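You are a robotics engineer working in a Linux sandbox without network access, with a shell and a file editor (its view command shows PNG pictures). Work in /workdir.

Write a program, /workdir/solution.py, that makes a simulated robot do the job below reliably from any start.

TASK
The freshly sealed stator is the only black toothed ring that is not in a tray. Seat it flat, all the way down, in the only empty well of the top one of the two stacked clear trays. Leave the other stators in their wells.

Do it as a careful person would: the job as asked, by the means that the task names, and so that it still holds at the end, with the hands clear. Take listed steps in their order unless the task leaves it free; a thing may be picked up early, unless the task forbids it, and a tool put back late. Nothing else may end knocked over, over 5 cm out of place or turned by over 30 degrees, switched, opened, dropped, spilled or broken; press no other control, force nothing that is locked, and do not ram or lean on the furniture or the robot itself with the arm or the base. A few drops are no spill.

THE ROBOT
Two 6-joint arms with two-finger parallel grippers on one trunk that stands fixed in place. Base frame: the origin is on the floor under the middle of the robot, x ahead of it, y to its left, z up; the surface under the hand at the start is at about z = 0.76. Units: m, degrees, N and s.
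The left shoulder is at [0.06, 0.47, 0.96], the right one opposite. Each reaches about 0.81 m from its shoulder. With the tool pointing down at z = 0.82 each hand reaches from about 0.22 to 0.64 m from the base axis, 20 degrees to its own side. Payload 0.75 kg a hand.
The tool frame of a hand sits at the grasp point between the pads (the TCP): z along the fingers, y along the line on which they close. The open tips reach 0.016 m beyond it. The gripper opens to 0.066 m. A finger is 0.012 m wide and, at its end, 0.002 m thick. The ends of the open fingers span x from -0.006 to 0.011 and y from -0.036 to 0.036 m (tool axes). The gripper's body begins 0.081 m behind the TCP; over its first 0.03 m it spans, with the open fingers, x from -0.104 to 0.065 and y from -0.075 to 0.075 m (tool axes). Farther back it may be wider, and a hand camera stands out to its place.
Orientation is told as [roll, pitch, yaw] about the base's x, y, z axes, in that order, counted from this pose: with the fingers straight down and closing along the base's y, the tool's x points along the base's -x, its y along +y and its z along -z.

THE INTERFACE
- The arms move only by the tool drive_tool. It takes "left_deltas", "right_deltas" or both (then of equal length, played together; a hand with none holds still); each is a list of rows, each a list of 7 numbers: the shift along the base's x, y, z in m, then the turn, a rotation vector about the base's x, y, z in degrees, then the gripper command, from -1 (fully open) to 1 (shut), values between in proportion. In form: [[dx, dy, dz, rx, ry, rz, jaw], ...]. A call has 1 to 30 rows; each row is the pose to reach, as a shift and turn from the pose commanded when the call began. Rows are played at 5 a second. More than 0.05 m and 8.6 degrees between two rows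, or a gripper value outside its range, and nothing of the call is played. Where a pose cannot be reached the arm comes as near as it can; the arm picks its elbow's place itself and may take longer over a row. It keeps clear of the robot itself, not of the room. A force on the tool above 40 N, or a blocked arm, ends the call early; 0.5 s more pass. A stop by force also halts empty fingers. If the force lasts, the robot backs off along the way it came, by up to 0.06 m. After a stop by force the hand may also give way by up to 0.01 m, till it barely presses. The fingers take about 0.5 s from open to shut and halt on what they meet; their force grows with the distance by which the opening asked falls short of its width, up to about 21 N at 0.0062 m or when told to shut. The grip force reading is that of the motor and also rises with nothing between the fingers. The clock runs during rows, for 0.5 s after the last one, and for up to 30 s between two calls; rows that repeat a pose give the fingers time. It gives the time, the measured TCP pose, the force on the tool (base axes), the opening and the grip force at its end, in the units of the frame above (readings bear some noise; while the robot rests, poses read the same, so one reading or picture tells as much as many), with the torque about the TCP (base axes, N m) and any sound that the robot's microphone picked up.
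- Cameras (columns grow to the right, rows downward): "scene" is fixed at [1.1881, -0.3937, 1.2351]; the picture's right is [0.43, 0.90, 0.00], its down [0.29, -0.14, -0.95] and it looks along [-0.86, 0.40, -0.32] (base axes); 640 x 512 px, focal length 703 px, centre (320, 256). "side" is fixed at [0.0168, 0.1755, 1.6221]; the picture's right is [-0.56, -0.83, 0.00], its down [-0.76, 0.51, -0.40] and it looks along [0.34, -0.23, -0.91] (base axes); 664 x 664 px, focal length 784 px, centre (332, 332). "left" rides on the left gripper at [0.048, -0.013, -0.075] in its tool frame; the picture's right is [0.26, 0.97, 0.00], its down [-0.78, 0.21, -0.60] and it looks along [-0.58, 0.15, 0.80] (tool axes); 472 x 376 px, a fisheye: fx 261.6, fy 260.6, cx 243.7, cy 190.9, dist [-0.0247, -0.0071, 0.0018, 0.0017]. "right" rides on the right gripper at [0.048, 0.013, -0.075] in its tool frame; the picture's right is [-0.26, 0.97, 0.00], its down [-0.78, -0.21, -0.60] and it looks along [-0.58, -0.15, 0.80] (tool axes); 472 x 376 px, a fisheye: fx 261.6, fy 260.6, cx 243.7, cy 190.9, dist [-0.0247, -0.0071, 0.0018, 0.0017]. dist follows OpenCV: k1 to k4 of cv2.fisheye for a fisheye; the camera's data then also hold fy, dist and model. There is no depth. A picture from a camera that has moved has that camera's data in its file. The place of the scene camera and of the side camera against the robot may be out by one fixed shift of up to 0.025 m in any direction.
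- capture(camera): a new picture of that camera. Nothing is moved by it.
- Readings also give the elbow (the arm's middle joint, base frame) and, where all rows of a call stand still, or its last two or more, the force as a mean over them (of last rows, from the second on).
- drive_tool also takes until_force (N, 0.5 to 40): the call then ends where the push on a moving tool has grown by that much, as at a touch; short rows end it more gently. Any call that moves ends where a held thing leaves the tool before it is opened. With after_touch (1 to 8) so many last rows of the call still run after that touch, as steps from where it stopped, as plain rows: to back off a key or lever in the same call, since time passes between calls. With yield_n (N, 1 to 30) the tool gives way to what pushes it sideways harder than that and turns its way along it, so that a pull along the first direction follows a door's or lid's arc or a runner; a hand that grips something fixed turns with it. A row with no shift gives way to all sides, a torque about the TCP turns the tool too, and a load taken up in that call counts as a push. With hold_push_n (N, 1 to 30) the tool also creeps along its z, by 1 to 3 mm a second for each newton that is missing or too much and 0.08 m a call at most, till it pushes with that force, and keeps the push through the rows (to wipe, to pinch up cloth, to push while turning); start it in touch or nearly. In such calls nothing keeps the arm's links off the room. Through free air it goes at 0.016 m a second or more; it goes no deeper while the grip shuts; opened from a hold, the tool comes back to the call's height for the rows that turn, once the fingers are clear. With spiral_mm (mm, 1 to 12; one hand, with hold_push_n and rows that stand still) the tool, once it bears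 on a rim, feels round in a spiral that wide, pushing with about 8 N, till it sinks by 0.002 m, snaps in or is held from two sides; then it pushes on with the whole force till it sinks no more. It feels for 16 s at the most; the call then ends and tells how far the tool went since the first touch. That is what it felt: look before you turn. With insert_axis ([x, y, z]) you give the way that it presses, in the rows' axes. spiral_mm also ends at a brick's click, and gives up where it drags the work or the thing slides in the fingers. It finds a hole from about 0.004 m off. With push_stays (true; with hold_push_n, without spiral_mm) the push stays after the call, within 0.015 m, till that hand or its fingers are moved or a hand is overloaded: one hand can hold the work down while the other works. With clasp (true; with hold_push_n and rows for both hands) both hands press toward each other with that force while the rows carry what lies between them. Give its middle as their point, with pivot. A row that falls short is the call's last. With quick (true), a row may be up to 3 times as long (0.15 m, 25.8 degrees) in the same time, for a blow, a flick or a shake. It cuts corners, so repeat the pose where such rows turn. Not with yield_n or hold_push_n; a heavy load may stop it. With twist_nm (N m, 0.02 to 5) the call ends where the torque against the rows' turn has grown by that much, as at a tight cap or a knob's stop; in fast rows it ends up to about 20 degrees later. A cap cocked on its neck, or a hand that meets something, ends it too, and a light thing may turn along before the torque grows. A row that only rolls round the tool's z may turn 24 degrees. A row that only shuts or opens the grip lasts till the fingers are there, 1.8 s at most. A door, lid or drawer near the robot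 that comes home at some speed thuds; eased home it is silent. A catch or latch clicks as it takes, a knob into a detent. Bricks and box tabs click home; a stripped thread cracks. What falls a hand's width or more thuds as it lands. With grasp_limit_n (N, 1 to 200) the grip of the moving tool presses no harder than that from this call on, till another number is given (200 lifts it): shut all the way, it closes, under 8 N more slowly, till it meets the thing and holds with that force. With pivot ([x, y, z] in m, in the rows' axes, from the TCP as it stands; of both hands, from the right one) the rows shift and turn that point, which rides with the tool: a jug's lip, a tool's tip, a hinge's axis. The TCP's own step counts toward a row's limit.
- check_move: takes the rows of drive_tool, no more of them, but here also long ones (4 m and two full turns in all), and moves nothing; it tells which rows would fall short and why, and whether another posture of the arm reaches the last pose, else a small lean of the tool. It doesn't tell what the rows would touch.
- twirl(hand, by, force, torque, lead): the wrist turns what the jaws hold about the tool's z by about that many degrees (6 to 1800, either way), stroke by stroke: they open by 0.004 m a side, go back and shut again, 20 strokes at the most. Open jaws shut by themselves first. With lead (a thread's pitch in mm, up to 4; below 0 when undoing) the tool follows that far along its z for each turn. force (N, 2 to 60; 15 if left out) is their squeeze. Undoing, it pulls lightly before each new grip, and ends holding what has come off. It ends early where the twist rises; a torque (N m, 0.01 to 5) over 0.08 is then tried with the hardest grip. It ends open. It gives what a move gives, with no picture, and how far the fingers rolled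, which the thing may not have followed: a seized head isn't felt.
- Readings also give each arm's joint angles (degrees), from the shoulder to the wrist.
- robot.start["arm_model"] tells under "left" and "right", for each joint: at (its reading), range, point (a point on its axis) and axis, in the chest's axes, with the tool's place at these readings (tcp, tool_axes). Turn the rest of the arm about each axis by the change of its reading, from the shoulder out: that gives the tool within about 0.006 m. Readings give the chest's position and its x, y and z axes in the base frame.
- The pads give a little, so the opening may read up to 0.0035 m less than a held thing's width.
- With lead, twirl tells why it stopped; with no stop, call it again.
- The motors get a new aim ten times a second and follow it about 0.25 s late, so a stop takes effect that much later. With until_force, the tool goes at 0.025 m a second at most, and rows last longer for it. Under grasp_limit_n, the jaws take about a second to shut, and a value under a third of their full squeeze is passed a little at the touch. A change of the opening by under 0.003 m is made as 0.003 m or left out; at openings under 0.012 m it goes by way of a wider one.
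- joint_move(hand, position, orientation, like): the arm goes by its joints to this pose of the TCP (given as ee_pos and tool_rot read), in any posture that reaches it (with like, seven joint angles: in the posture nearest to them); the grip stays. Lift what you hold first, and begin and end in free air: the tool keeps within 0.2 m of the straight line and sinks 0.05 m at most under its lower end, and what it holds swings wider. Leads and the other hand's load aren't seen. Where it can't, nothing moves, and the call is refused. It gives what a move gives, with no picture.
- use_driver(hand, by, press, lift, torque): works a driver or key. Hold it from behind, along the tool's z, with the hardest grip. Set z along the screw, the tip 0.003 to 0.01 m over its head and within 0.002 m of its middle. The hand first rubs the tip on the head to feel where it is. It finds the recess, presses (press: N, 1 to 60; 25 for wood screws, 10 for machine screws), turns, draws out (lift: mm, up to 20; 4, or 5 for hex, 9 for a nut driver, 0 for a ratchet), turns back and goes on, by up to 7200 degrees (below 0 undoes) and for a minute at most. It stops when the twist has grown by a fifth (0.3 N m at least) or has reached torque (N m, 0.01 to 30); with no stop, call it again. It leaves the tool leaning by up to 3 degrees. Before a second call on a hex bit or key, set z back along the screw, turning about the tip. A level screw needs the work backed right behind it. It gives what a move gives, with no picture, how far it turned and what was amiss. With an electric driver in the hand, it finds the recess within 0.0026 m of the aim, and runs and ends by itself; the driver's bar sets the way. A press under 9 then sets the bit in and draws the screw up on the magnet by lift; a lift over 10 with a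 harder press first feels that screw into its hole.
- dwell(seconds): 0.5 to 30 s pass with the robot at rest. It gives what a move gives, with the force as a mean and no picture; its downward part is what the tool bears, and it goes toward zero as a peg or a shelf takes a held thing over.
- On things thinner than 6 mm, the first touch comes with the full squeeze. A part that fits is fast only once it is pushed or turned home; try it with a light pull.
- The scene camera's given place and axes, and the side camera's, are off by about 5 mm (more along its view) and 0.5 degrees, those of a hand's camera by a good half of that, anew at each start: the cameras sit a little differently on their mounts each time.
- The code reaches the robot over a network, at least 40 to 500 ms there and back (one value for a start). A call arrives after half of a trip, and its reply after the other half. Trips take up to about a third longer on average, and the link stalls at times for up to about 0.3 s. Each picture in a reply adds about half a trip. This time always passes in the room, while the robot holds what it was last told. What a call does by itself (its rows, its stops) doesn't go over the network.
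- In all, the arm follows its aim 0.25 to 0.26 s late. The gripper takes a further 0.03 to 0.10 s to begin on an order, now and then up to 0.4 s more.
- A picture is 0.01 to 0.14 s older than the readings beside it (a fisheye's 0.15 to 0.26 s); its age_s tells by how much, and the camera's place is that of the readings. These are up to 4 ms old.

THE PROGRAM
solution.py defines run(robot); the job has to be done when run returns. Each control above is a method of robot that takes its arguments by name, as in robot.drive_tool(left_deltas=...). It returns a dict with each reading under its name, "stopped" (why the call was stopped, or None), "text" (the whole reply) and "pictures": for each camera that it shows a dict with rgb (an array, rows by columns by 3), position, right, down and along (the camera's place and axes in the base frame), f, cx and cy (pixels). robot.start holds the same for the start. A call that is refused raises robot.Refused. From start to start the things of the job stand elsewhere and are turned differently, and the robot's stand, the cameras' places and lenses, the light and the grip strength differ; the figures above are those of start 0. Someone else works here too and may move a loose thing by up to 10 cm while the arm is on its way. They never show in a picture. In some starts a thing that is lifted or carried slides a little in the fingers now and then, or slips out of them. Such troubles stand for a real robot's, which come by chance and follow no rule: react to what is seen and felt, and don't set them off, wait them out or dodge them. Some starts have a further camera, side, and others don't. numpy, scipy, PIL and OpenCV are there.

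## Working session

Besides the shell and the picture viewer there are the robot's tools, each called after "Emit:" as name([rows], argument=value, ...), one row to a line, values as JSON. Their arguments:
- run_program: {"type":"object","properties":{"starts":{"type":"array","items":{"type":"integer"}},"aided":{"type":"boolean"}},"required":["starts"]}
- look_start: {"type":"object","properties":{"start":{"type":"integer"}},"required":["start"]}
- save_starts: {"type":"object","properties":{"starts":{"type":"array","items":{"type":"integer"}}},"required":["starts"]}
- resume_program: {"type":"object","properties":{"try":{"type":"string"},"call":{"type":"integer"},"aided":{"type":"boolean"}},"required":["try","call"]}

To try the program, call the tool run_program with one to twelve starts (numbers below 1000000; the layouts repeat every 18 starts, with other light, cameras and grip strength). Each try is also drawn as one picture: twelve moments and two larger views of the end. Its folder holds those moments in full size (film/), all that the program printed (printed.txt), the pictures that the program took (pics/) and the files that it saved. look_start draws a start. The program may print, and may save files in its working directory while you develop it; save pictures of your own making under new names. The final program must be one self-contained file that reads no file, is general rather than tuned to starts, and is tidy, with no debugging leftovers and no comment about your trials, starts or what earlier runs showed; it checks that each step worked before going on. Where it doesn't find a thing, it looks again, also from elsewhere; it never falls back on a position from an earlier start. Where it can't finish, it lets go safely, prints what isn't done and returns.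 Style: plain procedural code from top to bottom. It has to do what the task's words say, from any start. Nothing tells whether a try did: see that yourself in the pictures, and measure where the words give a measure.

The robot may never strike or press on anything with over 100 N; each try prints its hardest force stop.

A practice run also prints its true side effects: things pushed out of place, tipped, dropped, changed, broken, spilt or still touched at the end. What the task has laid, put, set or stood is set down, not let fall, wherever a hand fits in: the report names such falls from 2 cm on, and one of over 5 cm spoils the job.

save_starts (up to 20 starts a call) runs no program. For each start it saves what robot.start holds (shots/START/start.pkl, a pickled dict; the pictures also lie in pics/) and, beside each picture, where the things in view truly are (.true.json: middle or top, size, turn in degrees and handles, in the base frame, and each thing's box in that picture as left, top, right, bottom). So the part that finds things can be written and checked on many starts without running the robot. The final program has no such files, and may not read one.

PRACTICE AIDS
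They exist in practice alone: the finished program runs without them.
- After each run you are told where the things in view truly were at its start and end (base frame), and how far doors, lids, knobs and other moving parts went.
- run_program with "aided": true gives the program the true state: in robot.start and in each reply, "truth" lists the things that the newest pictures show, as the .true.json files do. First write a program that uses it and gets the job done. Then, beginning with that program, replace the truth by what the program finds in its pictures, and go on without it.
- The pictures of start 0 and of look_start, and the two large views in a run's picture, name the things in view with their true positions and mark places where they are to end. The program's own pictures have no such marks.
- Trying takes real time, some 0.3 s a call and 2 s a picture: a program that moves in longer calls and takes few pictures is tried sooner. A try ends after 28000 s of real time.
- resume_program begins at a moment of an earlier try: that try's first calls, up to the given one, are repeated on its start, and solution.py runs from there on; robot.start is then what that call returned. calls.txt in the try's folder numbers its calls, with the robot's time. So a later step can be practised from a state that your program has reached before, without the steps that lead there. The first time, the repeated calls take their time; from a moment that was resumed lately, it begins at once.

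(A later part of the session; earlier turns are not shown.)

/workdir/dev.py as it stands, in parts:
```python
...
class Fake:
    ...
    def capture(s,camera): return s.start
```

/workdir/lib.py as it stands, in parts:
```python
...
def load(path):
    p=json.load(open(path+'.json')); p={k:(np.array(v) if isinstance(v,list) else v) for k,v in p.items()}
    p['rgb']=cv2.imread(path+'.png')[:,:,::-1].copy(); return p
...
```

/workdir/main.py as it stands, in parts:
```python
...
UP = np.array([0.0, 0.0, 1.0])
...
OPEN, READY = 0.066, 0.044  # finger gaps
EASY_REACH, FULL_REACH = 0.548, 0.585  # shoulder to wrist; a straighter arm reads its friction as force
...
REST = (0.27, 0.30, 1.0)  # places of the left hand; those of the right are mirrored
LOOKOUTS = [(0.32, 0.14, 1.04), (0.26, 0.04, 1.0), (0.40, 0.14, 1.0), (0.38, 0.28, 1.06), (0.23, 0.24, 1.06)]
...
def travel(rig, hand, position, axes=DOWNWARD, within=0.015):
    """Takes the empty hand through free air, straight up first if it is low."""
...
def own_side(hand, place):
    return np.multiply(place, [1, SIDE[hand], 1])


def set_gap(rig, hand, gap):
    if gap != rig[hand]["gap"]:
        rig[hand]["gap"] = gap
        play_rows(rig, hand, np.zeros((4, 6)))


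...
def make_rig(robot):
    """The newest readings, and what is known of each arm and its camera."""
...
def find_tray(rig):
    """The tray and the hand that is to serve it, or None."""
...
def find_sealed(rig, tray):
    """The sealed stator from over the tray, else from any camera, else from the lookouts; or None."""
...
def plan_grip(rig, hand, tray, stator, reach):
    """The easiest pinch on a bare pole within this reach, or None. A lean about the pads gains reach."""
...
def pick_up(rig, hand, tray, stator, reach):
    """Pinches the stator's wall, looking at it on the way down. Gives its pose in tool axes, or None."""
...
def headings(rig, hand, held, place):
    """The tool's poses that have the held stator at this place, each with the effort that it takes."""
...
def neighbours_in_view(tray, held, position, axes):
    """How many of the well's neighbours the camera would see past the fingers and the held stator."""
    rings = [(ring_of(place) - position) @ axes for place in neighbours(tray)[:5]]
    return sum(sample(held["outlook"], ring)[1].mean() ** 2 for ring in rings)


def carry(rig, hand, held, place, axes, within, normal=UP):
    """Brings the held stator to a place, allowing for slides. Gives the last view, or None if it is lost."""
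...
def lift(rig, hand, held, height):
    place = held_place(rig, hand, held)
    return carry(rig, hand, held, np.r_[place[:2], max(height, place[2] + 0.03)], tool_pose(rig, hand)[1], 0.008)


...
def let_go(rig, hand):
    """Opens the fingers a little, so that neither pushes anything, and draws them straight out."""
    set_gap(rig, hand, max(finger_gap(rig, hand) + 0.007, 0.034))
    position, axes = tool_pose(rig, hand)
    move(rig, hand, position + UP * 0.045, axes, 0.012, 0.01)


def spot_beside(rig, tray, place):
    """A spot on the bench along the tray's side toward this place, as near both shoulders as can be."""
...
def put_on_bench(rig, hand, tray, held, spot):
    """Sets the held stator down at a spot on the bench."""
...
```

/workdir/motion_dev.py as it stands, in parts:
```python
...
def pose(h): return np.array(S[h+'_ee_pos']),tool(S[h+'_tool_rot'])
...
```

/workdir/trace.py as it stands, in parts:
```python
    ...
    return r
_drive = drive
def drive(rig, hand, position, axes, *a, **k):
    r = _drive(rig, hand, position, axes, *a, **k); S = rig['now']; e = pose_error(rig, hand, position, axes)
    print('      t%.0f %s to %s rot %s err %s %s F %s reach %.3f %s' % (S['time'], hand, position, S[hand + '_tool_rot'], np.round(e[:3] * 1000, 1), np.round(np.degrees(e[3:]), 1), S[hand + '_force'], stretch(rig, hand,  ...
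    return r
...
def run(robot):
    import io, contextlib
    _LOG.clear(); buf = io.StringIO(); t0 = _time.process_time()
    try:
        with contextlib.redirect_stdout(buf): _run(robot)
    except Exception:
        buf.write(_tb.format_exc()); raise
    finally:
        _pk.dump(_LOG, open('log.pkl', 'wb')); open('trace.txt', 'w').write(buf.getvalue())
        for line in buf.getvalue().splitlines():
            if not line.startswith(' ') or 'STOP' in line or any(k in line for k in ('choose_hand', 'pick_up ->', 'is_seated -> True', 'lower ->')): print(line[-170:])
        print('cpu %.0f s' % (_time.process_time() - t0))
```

```bash
cd /workdir; grep -v "plan_grip\|track" runs/011_start1/trace.txt | cut -c1-200 | sed -n 20,100p
```

```text
    #6 look right pick_up TRUTH [0.294, 0.05, 0.773] yaw 56.0 tilt 0
    #7 look right held_stator TRUTH [0.295, 0.05, 0.773] yaw 58.0 tilt 0
  held_stator -> view held([ 3.9 25.6 11.1] n[-11.9  -0.5]) at [0.2977 0.0485 0.7713] gap 0.0275
  pick_up -> held([ 3.9 25.6 11.1] n[-11.9  -0.5]) 
      t30 right to [0.3202 0.0363 0.8733] rot [-3.2, -8.7, 59.4] err [ 0.6 -1.6  5.8] [ 0.6 -0.3 -0.6] F [-5.1, -8.8, -1.2] reach 0.540 STOP stopped in row 8 (right hand): the held thing left the tool
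  held_stator -> None held([ 3.9 25.6 11.1] n[-11.9  -0.5]) at [0.2969 0.0497 0.8556] gap 0.0
  put_in_well -> True 
      t33 right to [0.3198 0.038  0.9126] rot [-3.3, -8.1, 59.5] err [-0.2 -0.4  5.6] [ 0.6 -0.2 -0.2] F [-1.3, -4.5, -9.5] reach 0.553 
      t36 right to [ 0.32 -0.14  1.04] rot [-4.3, 1.4, 0.3] err [-3.2 -4.8 -9.5] [ 0.9 -2.3 -0.5] F [7.8, 11.2, 0.0] reach 0.505 
      t39 right to [ 0.3846 -0.1202  1.0214] rot [-3.1, -1.4, 0.0] err [ 0.5 -0.6  1.7] [-0.3  0.5  0. ] F [-14.4, -16.5, -7.1] reach 0.544 
    #8 look right overlook TRUTH [0.296, 0.041, 0.773] yaw 44.0 tilt 0
  read_tray -> tray([ 0.4538 -0.1009  0.8011] steps [[0.0031, -0.1175], [0.1085, 0.0019]] cells 12 n[-0.1 -0.2]) 
  overlook -> None 
    #9 look left find_sealed TRUTH [0.296, 0.041, 0.773] yaw 44.0 tilt 0
  find_sealed -> fit([0.297  0.0539 0.7523] n[-1.6  0.9] yaw -93 s0.80 c1.00) 
  is_seated -> False off [-156.4  155.5  -48.5]
  choose_hand -> [right, 0.548] 
      t48 right to [0.3051 0.0304 0.8739] rot [-4.5, -11.5, 42.6] err [ 0.1  1.6 -0.3] [-1.9  1.4  0.6] F [-5.7, -15.2, 1.5] reach 0.537 
    #10 look right pick_up TRUTH [0.296, 0.041, 0.773] yaw 44.0 tilt 0
      t52 right to [0.3252 0.0391 0.8397] rot [-4.0, -17.8, 93.1] err [1.  4.  3.2] [-1.5  0.6  0.4] F [-4.0, -6.4, 2.9] reach 0.517 
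      t54 right to [0.3252 0.0391 0.8397] rot [-3.8, -16.4, 93.5] err [ 0.3 -1.1 -2.1] [-0.1  0.5 -0.1] F [-11.6, -20.3, 0.4] reach 0.517 
    #11 look right pick_up TRUTH [0.296, 0.041, 0.773] yaw 44.0 tilt 0
      t55 right to [0.3224 0.0396 0.811 ] rot [-3.2, -15.5, 92.5] err [0.  0.9 1. ] [-0.2 -0.2  0.2] F [3.4, 5.3, 5.4] reach 0.516 
    #12 look right pick_up TRUTH [0.296, 0.041, 0.773] yaw 44.0 tilt 0
      t57 right to [0.3227 0.04   0.7833] rot [-2.8, -15.0, 92.8] err [ 0.2 -1.5 -1.7] [-0.1  0.1 -0.1] F [-8.0, -14.6, 4.8] reach 0.517 
    #13 look right pick_up TRUTH [0.296, 0.041, 0.773] yaw 44.0 tilt 0
    #14 look right held_stator TRUTH [0.296, 0.043, 0.773] yaw 42.0 tilt 0
  held_stator -> view held([ 4.5 25.6 11.9] n[-14.2  -1. ]) at [0.2976 0.0411 0.7712] gap 0.0278
  pick_up -> held([ 4.5 25.6 11.9] n[-14.2  -1. ]) 
      t61 right to [0.3229 0.0435 0.8739] rot [-1.3, -9.6, 92.7] err [ 0.1  2.  10.6] [ 1.3 -0.6 -0.4] F [-1.1, -2.0, -11.3] reach 0.544 
      t62 right to [0.3229 0.0435 0.8739] rot [-2.0, -11.0, 92.2] err [ 0.4 -1.  -1.1] [-0.1  0.   0.3] F [15.2, 28.3, -2.8] reach 0.544 
    #15 look right held_stator TRUTH [0.293, 0.044, 0.864] yaw 42.0 tilt 4
  held_stator -> view held([ 4.2 25.7 11.9] n[-13.1  -2.5]) at [0.2971 0.0426 0.862 ] gap 0.0278
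      t67 right to [ 0.4429 -0.1245  0.8745] rot [-7.2, -11.1, -26.6] err [ -0.3   0.1 -11.2] [-0.1 -4.8  0.1] F [-17.5, -19.2, -4.7] reach 0.522 
      t68 right to [ 0.4429 -0.1245  0.8745] rot [-5.3, -15.5, -26.7] err [ 1.1 -0.3  5.2] [ 0.2 -0.1  0. ] F [18.9, 20.8, -4.4] reach 0.522 
    #16 look right held_stator TRUTH [0.45, -0.101, 0.852] yaw -79.0 tilt 5
  held_stator -> view held([ 3.7 26.  13.4] n[-7.4 -1.2]) at [ 0.4532 -0.1015  0.8542] gap 0.0269
  follow_tray -> 3 tray([ 0.4548 -0.1057  0.8023] steps [[0.0037, -0.1174], [0.1085, 0.0025]] cells 12 n[0.3 0.2])
      t70 right to [ 0.4446 -0.1293  0.8618] rot [-3.6, -9.5, -27.6] err [ 0.2  0.9 -0.6] [-0.3  0.1  0.3] F [2.9, 4.0, -0.9] reach 0.520 
    #17 look right held_stator TRUTH [0.452, -0.106, 0.847] yaw -79.0 tilt 3
  held_stator -> view held([ 3.7 25.7 13.5] n[-6.6 -1.2]) at [ 0.4546 -0.1068  0.848 ] gap 0.0269
  follow_tray -> 2 tray([ 0.4524 -0.1059  0.801 ] steps [[0.0042, -0.1174], [0.1085, 0.003]] cells 12 n[0.6 0.1])
      t73 right to [ 0.4426 -0.1294  0.8275] rot [-3.8, -8.7, -27.3] err [-0.4  1.  -3.1] [-0.1  0.3 -0.1] F [3.9, 4.6, 3.7] reach 0.515 
      t75 right to [ 0.4426 -0.1294  0.8105] rot [-3.3, -8.6, -27.5] err [ 0.1 -3.4 -6.7] [-0.6  0.5  0.1] F [5.0, 4.3, 10.6] reach 0.513 
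  lower -> None 
    #18 look right held_stator TRUTH [0.45, -0.102, 0.802] yaw -80.0 tilt 1
  held_stator -> view held([ 3.5 25.8 12.9] n[-5.1 -2.1]) at [ 0.4526 -0.1024  0.8034] gap 0.0266
  put_in_well -> True 
      t79 right to [ 0.4414 -0.125   0.861 ] rot [-3.4, -8.4, -27.1] err [-0.9 -2.6 -1.2] [ 0.2 -0.2 -0.5] F [-0.5, -1.0, -8.9] reach 0.520 
      t80 right to [ 0.4423 -0.1224  0.885 ] rot [-3.3, -8.5, -27.0] err [ 0.2 -1.  -0.6] [-0.   0.1 -0.1] F [-1.9, -2.7, -8.7] reach 0.528 
      t83 right to [ 0.32 -0.14  1.04] rot [-1.8, -1.6, -0.6] err [-7.  -5.1 -7. ] [-1.4  0.6  0.6] F [0.2, -1.7, -10.5] reach 0.505 
      t86 right to [ 0.3824 -0.1259  1.021 ] rot [-3.5, -1.2, -0.5] err [-0.3  3.7  5.3] [0.3 0.2 0.5] F [-15.1, -16.0, -7.6] reach 0.539 
    #19 look right overlook TRUTH [0.45, -0.102, 0.802] yaw -80.0 tilt 0
  read_tray -> None 
  follow_tray -> 7 tray([ 0.452  -0.1023  0.803 ] steps [[0.0039, -0.1174], [0.1085, 0.0027]] cells 12 n[ 0.1 -0.6])
  overlook -> fit([ 0.4554 -0.1008  0.7988] n[-3.2  0.1] yaw -78 s0.79 c0.97) 
  find_sealed -> fit([ 0.4554 -0.1008  0.7988] n[-3.2  0.1] yaw -78 s0.79 c0.97) 
  is_seated -> True off [ 2.9  3.8 -4.1]
Done: the sealed stator lies flat in the well, level with its neighbours.
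```

```bash
cd /workdir; python3 - <<'EOF'
s=open('trace.py').read()
s=s.replace('''_drive = drive
''','''_play = play_rows
def play_rows(rig, hand, rows):
    r = _play(rig, hand, rows); S = rig['now']
    if S['stopped']:
        import sys
        print('STOP t%.0f in %s/%s at %s F %s: %s' % (S['time'], sys._getframe(1).f_code.co_name, sys._getframe(3).f_code.co_name, S[hand + '_ee_pos'], S[hand + '_force'], S['stopped'][:75]))
    return r
_drive = drive
''').replace("'STOP ' + S['stopped'] if S['stopped'] else ''","'stop' if S['stopped'] else ''").replace("line[-170:]","line[:220]").replace("'is_seated -> True', 'lower ->'","'is_seated -> True'").replace("'choose_hand', 'pick_up ->'","'pick_up ->'")
open('trace.py','w').write(s)
EOF
cat > exp2.py <<'EOF'

def run(robot):
    rig = make_rig(robot)
    tray = find_tray(rig)
    for hand in ("left", "right", "left", "right", "left", "right"):
        stator = find_sealed(rig, tray)
        if not plan_grip(rig, hand, tray, stator, EASY_REACH): hand = "left"
        held = pick_up(rig, hand, tray, stator, EASY_REACH)
        if held:
            v = lift(rig, hand, held, 0.862)
            print("LIFT", hand, "lean %.0f" % np.degrees(np.arcsin(held["axes"][0, 2])), "kept" if v else "LOST")
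            if v: put_on_bench(rig, hand, tray, held, spot_beside(rig, tray, own_side("left", REST)))
            let_go(rig, hand)
        travel(rig, hand, own_side(hand, LOOKOUTS[0]))
        set_gap(rig, hand, OPEN)
EOF
cat main.py exp2.py trace.py | sed "s/('pick_up ->', /(/" > solution.py; grep -n "any(k in line" solution.py
```

```text
894:            if not line.startswith(' ') or 'STOP' in line or any(k in line for k in ('is_seated -> True')): print(line[:220])
```

Emit:
run_program(starts=[6,3,14], aided=true)

```text
start 6: the program ran to its end; ended at 287 s after 172 calls; force stops 0; side effects: none; picture: runs/012_start6/film.png
truly, at the start (base frame, m): sealed stator middle [0.333, 0.073, 0.773], turned -95.0 degrees; upper tray empty well top [0.45, -0.104, 0.789], turned -90.0 degrees; bare stator middle [0.34, -0.104, 0.802], turned -90.0 degrees; bare stator middle [0.34, -0.225, 0.802], turned -90.0 degrees; bare stator middle [0.338, -0.106, 0.774], turned -109.0 degrees; nozzle cap middle [0.52, 0.2, 0.784], turned -90.0 degrees; grooved block middle [0.32, 0.3, 0.765], turned -90.0 degrees; bare stator middle [0.45, -0.223, 0.802], turned -90.0 degrees; upper stator tray middle [0.504, -0.225, 0.805], turned -90.0 degrees; bare stator middle [0.34, -0.343, 0.802], turned -90.0 degrees; drip pan middle [0.528, 0.26, 0.768], turned -89.0 degrees; lower stator tray middle [0.503, -0.226, 0.778], turned -90.0 degrees; bare stator middle [0.56, -0.105, 0.802], turned 160.0 degrees; sealant tube middle [0.612, 0.06, 0.77], turned 0.0 degrees; bare stator middle [0.45, -0.343, 0.802], turned -90.0 degrees; bare stator middle [0.339, -0.346, 0.774], turned 165.0 degrees
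truly, at the end (base frame, m): sealed stator middle [0.347, 0.05, 0.773], turned -71.0 degrees; upper tray empty well top [0.45, -0.104, 0.789], turned -90.0 degrees; grooved block middle [0.32, 0.3, 0.765], turned -90.0 degrees; bare stator middle [0.34, -0.104, 0.802], turned -90.0 degrees; bare stator middle [0.34, -0.225, 0.802], turned -90.0 degrees; bare stator middle [0.338, -0.106, 0.774], turned -109.0 degrees; bare stator middle [0.45, -0.223, 0.802], turned -90.0 degrees; upper stator tray middle [0.504, -0.225, 0.805], turned -90.0 degrees; rag middle [0.361, 0.499, 0.769], its own corners [[0.281, 0.51, 0.761], [0.29, 0.42, 0.767], [0.449, 0.51, 0.766], [0.427, 0.562, 0.76]], 59% lying open; bare stator middle [0.34, -0.343, 0.802], turned -90.0 degrees; lower stator tray middle [0.503, -0.226, 0.778], turned -90.0 degrees; bare stator middle [0.56, -0.105, 0.802], turned 160.0 degrees; bare stator middle [0.339, -0.346, 0.774], turned 165.0 degrees; bare stator middle [0.45, -0.343, 0.802], turned -90.0 degrees; bare stator middle [0.558, -0.226, 0.802], turned -165.0 degrees; nozzle cap middle [0.52, 0.2, 0.784], turned -90.0 degrees
ch 0.542 
    #44 look right pick_up TRUTH [0.346, 0.046, 0.773] yaw -58.0 tilt 0
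     track fit([0.3481 0.0465 0.7772] n[ 0. -2.] yaw -63 s0.81 c0.74)
    #45 look right held_stator TRUTH [0.347, 0.047, 0.773] yaw -60.0 tilt 0
     track fit([0.3492 0.0472 0.7775] n[-0.1 -2.5] yaw -64 s0.78 c0.68)
  held_stator -> view held([ 4.9 25.3  9.8] n[-14.7   0.3]) at [0.3492 0.0472 0.7775] gap 0.0278
  pick_up -> held([ 4.9 25.3  9.8] n[-14.7   0.3]) 
      t265 right to [0.374  0.0417 0.8726] rot [3.7, -14.2, 71.1] err [ 2.7  1.8 12.7] [ 1.3 -0.8  0.3] F [1.0, 0.7, -11.6] reach 0.561 
      t267 right to [0.374  0.0417 0.8726] rot [3.0, -15.8, 71.9] err [-1.  -2.1 -0.8] [-0.   0.3 -0.4] F [1.1, 3.1, -10.3] reach 0.561 
    #46 look right held_stator TRUTH [0.349, 0.05, 0.858] yaw -60.0 tilt 2
     track fit([0.3498 0.0505 0.8626] n[-0.2 -3.5] yaw -63 s0.65 c0.67)
  held_stator -> view held([ 3.9 26.1 10.1] n[-11.4  -0.9]) at [0.3498 0.0505 0.8626] gap 0.0278
LIFT right lean -11 kept
  spot_beside -> [0.346  0.0449 0.773 ] 
      t269 right to [0.375  0.0445 0.9037] rot [1.8, -13.0, 71.9] err [-1.   0.6 -6.4] [-0.5  0.5  0.4] F [-16.3, -26.2, -5.8] reach 0.581 
    #47 look right held_stator TRUTH [0.351, 0.05, 0.895] yaw -61.0 tilt 5
     track fit([0.3509 0.0499 0.8989] n[ 0.1 -0. ] yaw -64 s0.66 c0.67)
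  held_stator -> view held([ 4.1 26.  10.1] n[-12.   -1.2]) at [0.3509 0.0499 0.8989] gap 0.0278
      t271 right to [0.3697 0.0347 0.8243] rot [1.7, -12.9, 62.4] err [-0.1  2.4 -0.6] [-0.3  0.3 -0.1] F [2.6, 2.4, 3.4] reach 0.554 
    #48 look right held_stator TRUTH [0.345, 0.042, 0.81] yaw -70.0 tilt 4
     track fit([0.346  0.0419 0.813 ] n[-0.4  0.6] yaw -74 s0.73 c0.67)
  held_stator -> view held([ 4.7 25.9 10.5] n[-12.8  -0.8]) at [0.346  0.0419 0.813 ] gap 0.0278
      t274 right to [0.3699 0.0351 0.7967] rot [2.1, -13.2, 62.4] err [ 0.5  1.  -0.1] [ 0.2  0.2 -0.2] F [1.9, 3.2, 2.9] reach 0.549 
      t275 right to [0.3699 0.0351 0.7797] rot [2.5, -14.1, 62.0] err [-1.  -3.2 -7.6] [-0.8  0.3  0.1] F [-8.7, -13.4, 7.2] reach 0.548 
  lower -> None 
      t280 right to [0.3724 0.0402 0.8326] rot [2.6, -14.1, 61.5] err [-0.8  0.5  3. ] [ 0.5 -0.1  0.2] F [1.6, 1.0, -8.9] reach 0.553 
      t282 right to [0.3732 0.0397 0.885 ] rot [2.8, -14.1, 61.7] err [-2.5 -3.9 -1.4] [-0.1 -0.2 -0.2] F [0.2, -0.5, -7.8] reach 0.564 
      t285 right to [ 0.32 -0.14  1.04] rot [0.5, -1.7, -0.6] err [  0.   -4.7 -13.1] [1.3 4.2 0.6] F [4.4, 8.2, -2.7] reach 0.505 
cpu 38 s

start 3: the program ran to its end; ended at 295 s after 173 calls; force stops 0; side effects: none; picture: runs/012_start3/film.png
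truly, at the start (base frame, m): sealed stator middle [0.3, 0.08, 0.773], turned 14.0 degrees; upper tray empty well top [0.45, -0.104, 0.789], turned -90.0 degrees; bare stator middle [0.34, -0.104, 0.802], turned -90.0 degrees; bare stator middle [0.34, -0.225, 0.802], turned -90.0 degrees; bare stator middle [0.338, -0.106, 0.774], turned -109.0 degrees; grooved block middle [0.32, 0.3, 0.765], turned -90.0 degrees; nozzle cap middle [0.52, 0.2, 0.784], turned -90.0 degrees; bare stator middle [0.45, -0.223, 0.802], turned -90.0 degrees; drip pan middle [0.528, 0.26, 0.768], turned -89.0 degrees; bare stator middle [0.34, -0.343, 0.802], turned -90.0 degrees; upper stator tray middle [0.504, -0.225, 0.805], turned -90.0 degrees; bare stator middle [0.339, -0.346, 0.774], turned 165.0 degrees; bare stator middle [0.56, -0.105, 0.802], turned 160.0 degrees; lower stator tray middle [0.503, -0.226, 0.778], turned -90.0 degrees; sealant tube middle [0.612, 0.06, 0.77], turned 0.0 degrees; bare stator middle [0.45, -0.343, 0.802], turned -90.0 degrees
truly, at the end (base frame, m): sealed stator middle [0.355, 0.045, 0.773], turned 2.0 degrees; upper tray empty well top [0.45, -0.104, 0.789], turned -90.0 degrees; bare stator middle [0.34, -0.104, 0.802], turned -90.0 degrees; bare stator middle [0.34, -0.225, 0.802], turned -90.0 degrees; grooved block middle [0.32, 0.3, 0.765], turned -90.0 degrees; bare stator middle [0.338, -0.106, 0.774], turned -109.0 degrees; bare stator middle [0.45, -0.223, 0.802], turned -90.0 degrees; upper stator tray middle [0.504, -0.225, 0.805], turned -90.0 degrees; bare stator middle [0.34, -0.343, 0.802], turned -90.0 degrees; rag middle [0.361, 0.499, 0.769], its own corners [[0.281, 0.51, 0.761], [0.29, 0.42, 0.767], [0.449, 0.51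, 0.766], [0.427, 0.562, 0.76]], 59% lying open; lower stator tray middle [0.503, -0.226, 0.778], turned -90.0 degrees; bare stator middle [0.339, -0.346, 0.774], turned 165.0 degrees; bare stator middle [0.45, -0.343, 0.802], turned -90.0 degrees; bare stator middle [0.56, -0.105, 0.802], turned 160.0 degrees; bare stator middle [0.558, -0.226, 0.802], turned -165.0 degrees; bare stator middle [0.449, -0.346, 0.774], turned -144.0 degrees
yaw -20 s0.77 c0.68)
  held_stator -> view held([  5.  -25.4   9.8] n[-13.1   0.2]) at [0.3412 0.0513 0.7748] gap 0.0281
  pick_up -> held([  5.  -25.4   9.8] n[-13.1   0.2]) 
      t270 right to [0.3179 0.0618 0.8728] rot [-2.3, -12.4, 72.2] err [0.8 0.1 8.8] [ 0.7 -0.8 -0.1] F [-0.5, 0.7, -11.8] reach 0.557 
      t272 right to [0.3179 0.0618 0.8728] rot [-2.8, -13.2, 72.2] err [ 1.2 -0.7  0.6] [ 0.1 -0.1  0.1] F [14.1, 28.0, -3.9] reach 0.557 
    #47 look right held_stator TRUTH [0.346, 0.043, 0.86] yaw -19.0 tilt 4
     track fit([0.3401 0.0525 0.8618] n[-0.9 -0.9] yaw -19 s0.68 c0.68)
  held_stator -> view held([  4.3 -25.5   9.5] n[-11.8   0.8]) at [0.3401 0.0525 0.8618] gap 0.0278
LIFT right lean -12 kept
  spot_beside -> [0.3464 0.0526 0.773 ] 
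      t274 right to [0.3169 0.0627 0.9024] rot [-2.5, -12.5, 72.0] err [-1.8 -2.  -5.7] [-0.4  0.4  0.1] F [8.4, 15.8, -2.3] reach 0.568 
    #48 look right held_stator TRUTH [0.348, 0.046, 0.896] yaw -19.0 tilt 4
     track fit([0.3424 0.0547 0.8977] n[-0.8 -1.2] yaw -20 s0.68 c0.68)
  held_stator -> view held([  4.  -25.7   9.5] n[-10.9   0.9]) at [0.3424 0.0547 0.8977] gap 0.0278
      t276 right to [0.3208 0.0541 0.8235] rot [-1.3, -11.6, 91.7] err [ 1.9  5.5 -1.5] [-1.5 -0.7  0.1] F [1.5, 5.0, 3.8] reach 0.557 
      t277 right to [0.3208 0.0541 0.8235] rot [-2.0, -9.9, 92.3] err [ 0.8 -1.1 -0.5] [ 0.2  0.1 -0.4] F [-11.4, -23.4, -1.2] reach 0.557 
    #49 look right held_stator TRUTH [0.352, 0.046, 0.814] yaw 3.0 tilt 3
     track fit([0.3456 0.0546 0.8147] n[-2.9 -6.9] yaw 1 s0.77 c0.66)
  held_stator -> view held([  3.1 -25.7   8.5] n[-3.9  4. ]) at [0.3456 0.0546 0.8147] gap 0.0273
      t280 right to [0.3213 0.0546 0.7955] rot [1.0, -3.1, 91.7] err [ 0.7 -0.1 -0. ] [-0.   0.1 -0.6] F [-14.6, -28.8, -0.4] reach 0.582 
      t281 right to [0.3213 0.0546 0.7785] rot [0.9, -3.6, 90.8] err [-2.2 -0.9 -4.3] [-0.5  0.2  0.4] F [2.9, 8.4, 7.2] reach 0.581 
  lower -> None 
      t286 right to [0.325  0.0538 0.8252] rot [1.3, -3.3, 90.5] err [-2.  -2.2  0. ] [ 0.4 -0.1 -0.2] F [2.1, 5.2, -8.7] reach 0.583 
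      t288 right to [0.327 0.056 0.885] rot [0.6, -3.9, 90.2] err [-3.5 -3.  -5.3] [-0.6  0.7  0.4] F [0.7, 1.1, -2.2] reach 0.597 
      t292 right to [ 0.32 -0.14  1.04] rot [-5.3, 0.4, 0.7] err [ 1.6 -4.2 -6.6] [ 4.5 -3.2 -0.8] F [11.6, 16.1, 3.6] reach 0.505 
      t293 right to [ 0.32 -0.14  1.04] rot [-0.4, -2.8, -0.4] err [ 0.9  0.2 -1.6] [-0.3 -0.1  0.4] F [12.1, 16.2, 6.3] reach 0.505 
cpu 41 s

start 14: the program ran to its end; ended at 347 s after 173 calls; force stops 0; side effects: none; picture: runs/012_start14/film.png
truly, at the start (base frame, m): sealed stator middle [0.271, 0.056, 0.773], turned 83.0 degrees; upper tray empty well top [0.4, -0.154, 0.789], turned -90.0 degrees; bare stator middle [0.4, -0.273, 0.802], turned -90.0 degrees; bare stator middle [0.29, -0.275, 0.802], turned -90.0 degrees; bare stator middle [0.29, -0.154, 0.802], turned -90.0 degrees; upper stator tray middle [0.454, -0.275, 0.805], turned -90.0 degrees; bare stator middle [0.288, -0.156, 0.774], turned -109.0 degrees; lower stator tray middle [0.453, -0.276, 0.778], turned -90.0 degrees; bare stator middle [0.508, -0.276, 0.802], turned -165.0 degrees; bare stator middle [0.4, -0.393, 0.802], turned -90.0 degrees; bare stator middle [0.29, -0.393, 0.802], turned -90.0 degrees; bare stator middle [0.51, -0.155, 0.802], turned 160.0 degrees; bare stator middle [0.509, -0.275, 0.774], turned 130.0 degrees; bare stator middle [0.399, -0.396, 0.774], turned -144.0 degrees; bare stator middle [0.289, -0.396, 0.774], turned 165.0 degrees; bare stator middle [0.508, -0.155, 0.774], turned -7.0 degrees
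truly, at the end (base frame, m): sealed stator middle [0.283, -0.01, 0.773], turned 77.0 degrees; upper tray empty well top [0.4, -0.154, 0.789], turned -90.0 degrees; bare stator middle [0.29, -0.154, 0.802], turned -90.0 degrees; grooved block middle [0.27, 0.25, 0.765], turned -90.0 degrees; bare stator middle [0.288, -0.156, 0.774], turned -109.0 degrees; bare stator middle [0.29, -0.275, 0.802], turned -90.0 degrees; bare stator middle [0.4, -0.273, 0.802], turned -90.0 degrees; upper stator tray middle [0.454, -0.275, 0.805], turned -90.0 degrees; bare stator middle [0.51, -0.155, 0.802], turned 160.0 degrees; lower stator tray middle [0.453, -0.276, 0.778], turned -90.0 degrees; bare stator middle [0.508, -0.155, 0.774], turned -7.0 degrees; bare stator middle [0.508, -0.276, 0.802], turned -165.0 degrees; drip pan middle [0.478, 0.21, 0.768], turned -89.0 degrees; nozzle cap middle [0.47, 0.15, 0.784], turned -90.0 degrees; bare stator middle [0.29, -0.393, 0.802], turned -90.0 degrees; bare stator middle [0.509, -0.275, 0.774], turned 130.0 degrees
truly, parts that move: test button slides from 0 (shut) to 4 (open) mm: -0 at the start, -0 to -0 on the way, -0 at the end
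 held_stator TRUTH [0.275, -0.017, 0.773] yaw 77.0 tilt 2
     track fit([ 0.2704 -0.0134  0.7729] n[1.6 0.4] yaw 80 s0.83 c0.67)
  held_stator -> view held([ 3.3 25.7  8.7] n[-1.1 -1.6]) at [ 0.2704 -0.0134  0.7729] gap 0.0267
  pick_up -> held([ 3.3 25.7  8.7] n[-1.1 -1.6]) 
      t319 right to [ 0.2955 -0.0185  0.8715] rot [-1.2, -2.4, 71.8] err [-1.7 -0.3  6.1] [ 0.5 -0.5 -0.1] F [0.1, -1.3, -11.8] reach 0.517 
    #47 look right held_stator TRUTH [0.276, -0.016, 0.857] yaw 77.0 tilt 1
     track fit([ 0.2719 -0.013   0.8574] n[ 2.5 -0.3] yaw 81 s0.71 c0.67)
  held_stator -> view held([ 3.  25.8  7.4] n[-0.9 -3.8]) at [ 0.2719 -0.013   0.8574] gap 0.0267
LIFT right lean -1 kept
  spot_beside -> [ 0.2738 -0.0074  0.773 ] 
      t322 right to [ 0.2968 -0.0182  0.8965] rot [-3.8, -3.0, 71.9] err [-1.1 -2.4  2.1] [-0.1  0.2 -0.1] F [0.3, -1.1, -12.0] reach 0.523 
    #48 look right held_stator TRUTH [0.278, -0.014, 0.885] yaw 76.0 tilt 3
     track fit([ 0.2731 -0.0107  0.8851] n[-0.  -0.9] yaw 81 s0.70 c0.67)
  held_stator -> view held([ 3.  25.7  7.5] n[-0.2 -4.2]) at [ 0.2731 -0.0107  0.8851] gap 0.0267
      t325 right to [ 0.2985 -0.0124  0.8224] rot [-4.2, -2.6, 71.9] err [ 3.5  4.5 -5.1] [-0.4  0.3 -0.1] F [1.7, 3.1, 4.0] reach 0.517 
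      t327 right to [ 0.2985 -0.0124  0.8224] rot [-4.1, -1.9, 72.1] err [-0.5  1.1  0.5] [ 0.2 -0.  -0.3] F [-9.9, -19.2, -0.2] reach 0.517 
    #49 look right held_stator TRUTH [0.279, -0.012, 0.812] yaw 77.0 tilt 3
     track fit([ 0.2742 -0.0086  0.8119] n[-1.1  0.9] yaw 81 s0.75 c0.67)
  held_stator -> view held([ 3.  25.8  8.2] n[-0.5 -2.9]) at [ 0.2742 -0.0086  0.8119] gap 0.0265
      t330 right to [ 0.2987 -0.0126  0.7945] rot [-2.8, -2.6, 71.6] err [ 0.4  0.6 -0.9] [-0.1  0.   0.2] F [1.5, 4.4, 3.2] reach 0.514 
      t331 right to [ 0.2987 -0.0126  0.7775] rot [-2.8, -3.0, 72.2] err [-2.3 -0.8 -5.2] [-0.5  0.1 -0.4] F [-8.3, -16.9, 7.0] reach 0.513 
  lower -> None 
      t337 right to [ 0.3043 -0.0108  0.8277] rot [-2.6, -3.3, 72.2] err [-0.8 -1.1 -0.9] [-0.1 -0.2  0.2] F [2.0, 3.5, -8.4] reach 0.518 
      t340 right to [ 0.3051 -0.0097  0.885 ] rot [-2.5, -3.0, 72.1] err [-0.2 -2.7  1.4] [ 0.3 -0.2  0.1] F [-0.9, -1.9, -9.3] reach 0.530 
      t343 right to [ 0.32 -0.14  1.04] rot [-2.6, -3.5, -0.1] err [-1.1 -7.1 -9.2] [4.5 3.  0.1] F [0.4, -1.2, -8.7] reach 0.505 
      t345 right to [ 0.32 -0.14  1.04] rot [1.9, -0.6, 0.0] err [-1.9  1.4  1.8] [ 0.   0.1 -0. ] F [11.6, 16.1, 6.1] reach 0.505 
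cpu 44 s
```

```bash
cd /workdir; for s in 6 3 14; do echo == $s; grep "^LIFT\|^STOP\|pick_up -> None" runs/012_start$s/trace.txt | cut -c1-200; done
```

```text
== 6
STOP t37 in drive/move at [0.3404, 0.0966, 0.8412] F [1.0, -1.5, 0.9]: stopped in row 5 (left hand): the held thing left the tool; the commanded p
LIFT left lean 1 LOST
LIFT right lean -13 kept
STOP t124 in drive/move at [0.3558, 0.0695, 0.8582] F [-2.6, 1.6, -0.4]: stopped in row 7 (left hand): the held thing left the tool; the commanded p
LIFT left lean -1 LOST
LIFT right lean -14 kept
LIFT left lean 0 kept
LIFT right lean -11 kept
== 3
STOP t36 in drive/move at [0.2971, 0.1079, 0.8724] F [5.4, -7.2, 1.6]: stopped in row 8 (left hand): the held thing left the tool; the commanded p
LIFT left lean -4 LOST
LIFT left lean -4 kept
LIFT left lean -2 kept
STOP t184 in drive/move at [0.3591, 0.0473, 0.8705] F [-3.6, -5.5, -0.5]: stopped in row 7 (right hand): the held thing left the tool; the commanded 
LIFT right lean -18 LOST
LIFT left lean -1 kept
LIFT right lean -12 kept
== 14
  pick_up -> None 
LIFT right lean -1 kept
LIFT left lean -0 kept
LIFT right lean -3 kept
LIFT left lean -0 kept
LIFT right lean -1 kept
```

```bash
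cd /workdir; cat > exp3.py <<'EOF'

_put = put_in_well
_DROPS = []
def put_in_well(rig, hand, tray, held):
    if not _DROPS: return _put(rig, hand, tray, held)
    d = _DROPS[0]
    _, _, axes = min(headings(rig, hand, held, tray["well"]), key=lambda pose: pose[0] - neighbours_in_view(tray, held, pose[1] + UP * 0.05, pose[2]))
    if not lift(rig, hand, held, tray["well"][2] + 0.06): return True
    if not carry(rig, hand, held, tray["well"] + [d[0], d[1], 0.06], axes, 0.008): return True
    _DROPS.pop(0)
    set_gap(rig, hand, 0.04)
    T = rig["robot"].capture(camera=hand)["truth"]
    print("DROP", d, [(t["centre"], t["tilt"]) for t in T if "sealed" in t["name"]])
    return True
_run0 = run
def run(robot):
    T = [t for t in robot.start["truth"] if "sealed" in t["name"]][0]
    key = int(round(T["centre"][0] * 1000))
    _DROPS[:] = PLAN[key]
    _run0(robot)
EOF
python3 - <<'EOF'
import pickle
drops={1:[(0,0.03)],9:[(-0.01,0.05)],10:[(-0.02,0.065)],14:[(-0.055,0.03)],17:[(-0.09,0.04)],0:[(-0.03,0.08)]}
P={}
import json,glob
for s,d in drops.items():
    T=json.load(open(sorted(glob.glob(f'/workdir/shots/{s}/pics/*scene.true.json'))[0]))
    T=T if isinstance(T,list) else T.get('things',T)
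    t=[t for t in T if 'sealed' in t['name']][0]; P[int(round(t['centre'][0]*1000))]=d
open('/workdir/plan.py','w').write('PLAN = %r\n'%P); print(P)
EOF
cat main.py plan.py exp3.py trace.py > solution.py
```

```text
{294: [(0, 0.03)], 264: [(-0.01, 0.05)], 374: [(-0.02, 0.065)], 271: [(-0.055, 0.03)], 288: [(-0.09, 0.04)], 267: [(-0.03, 0.08)]}
```

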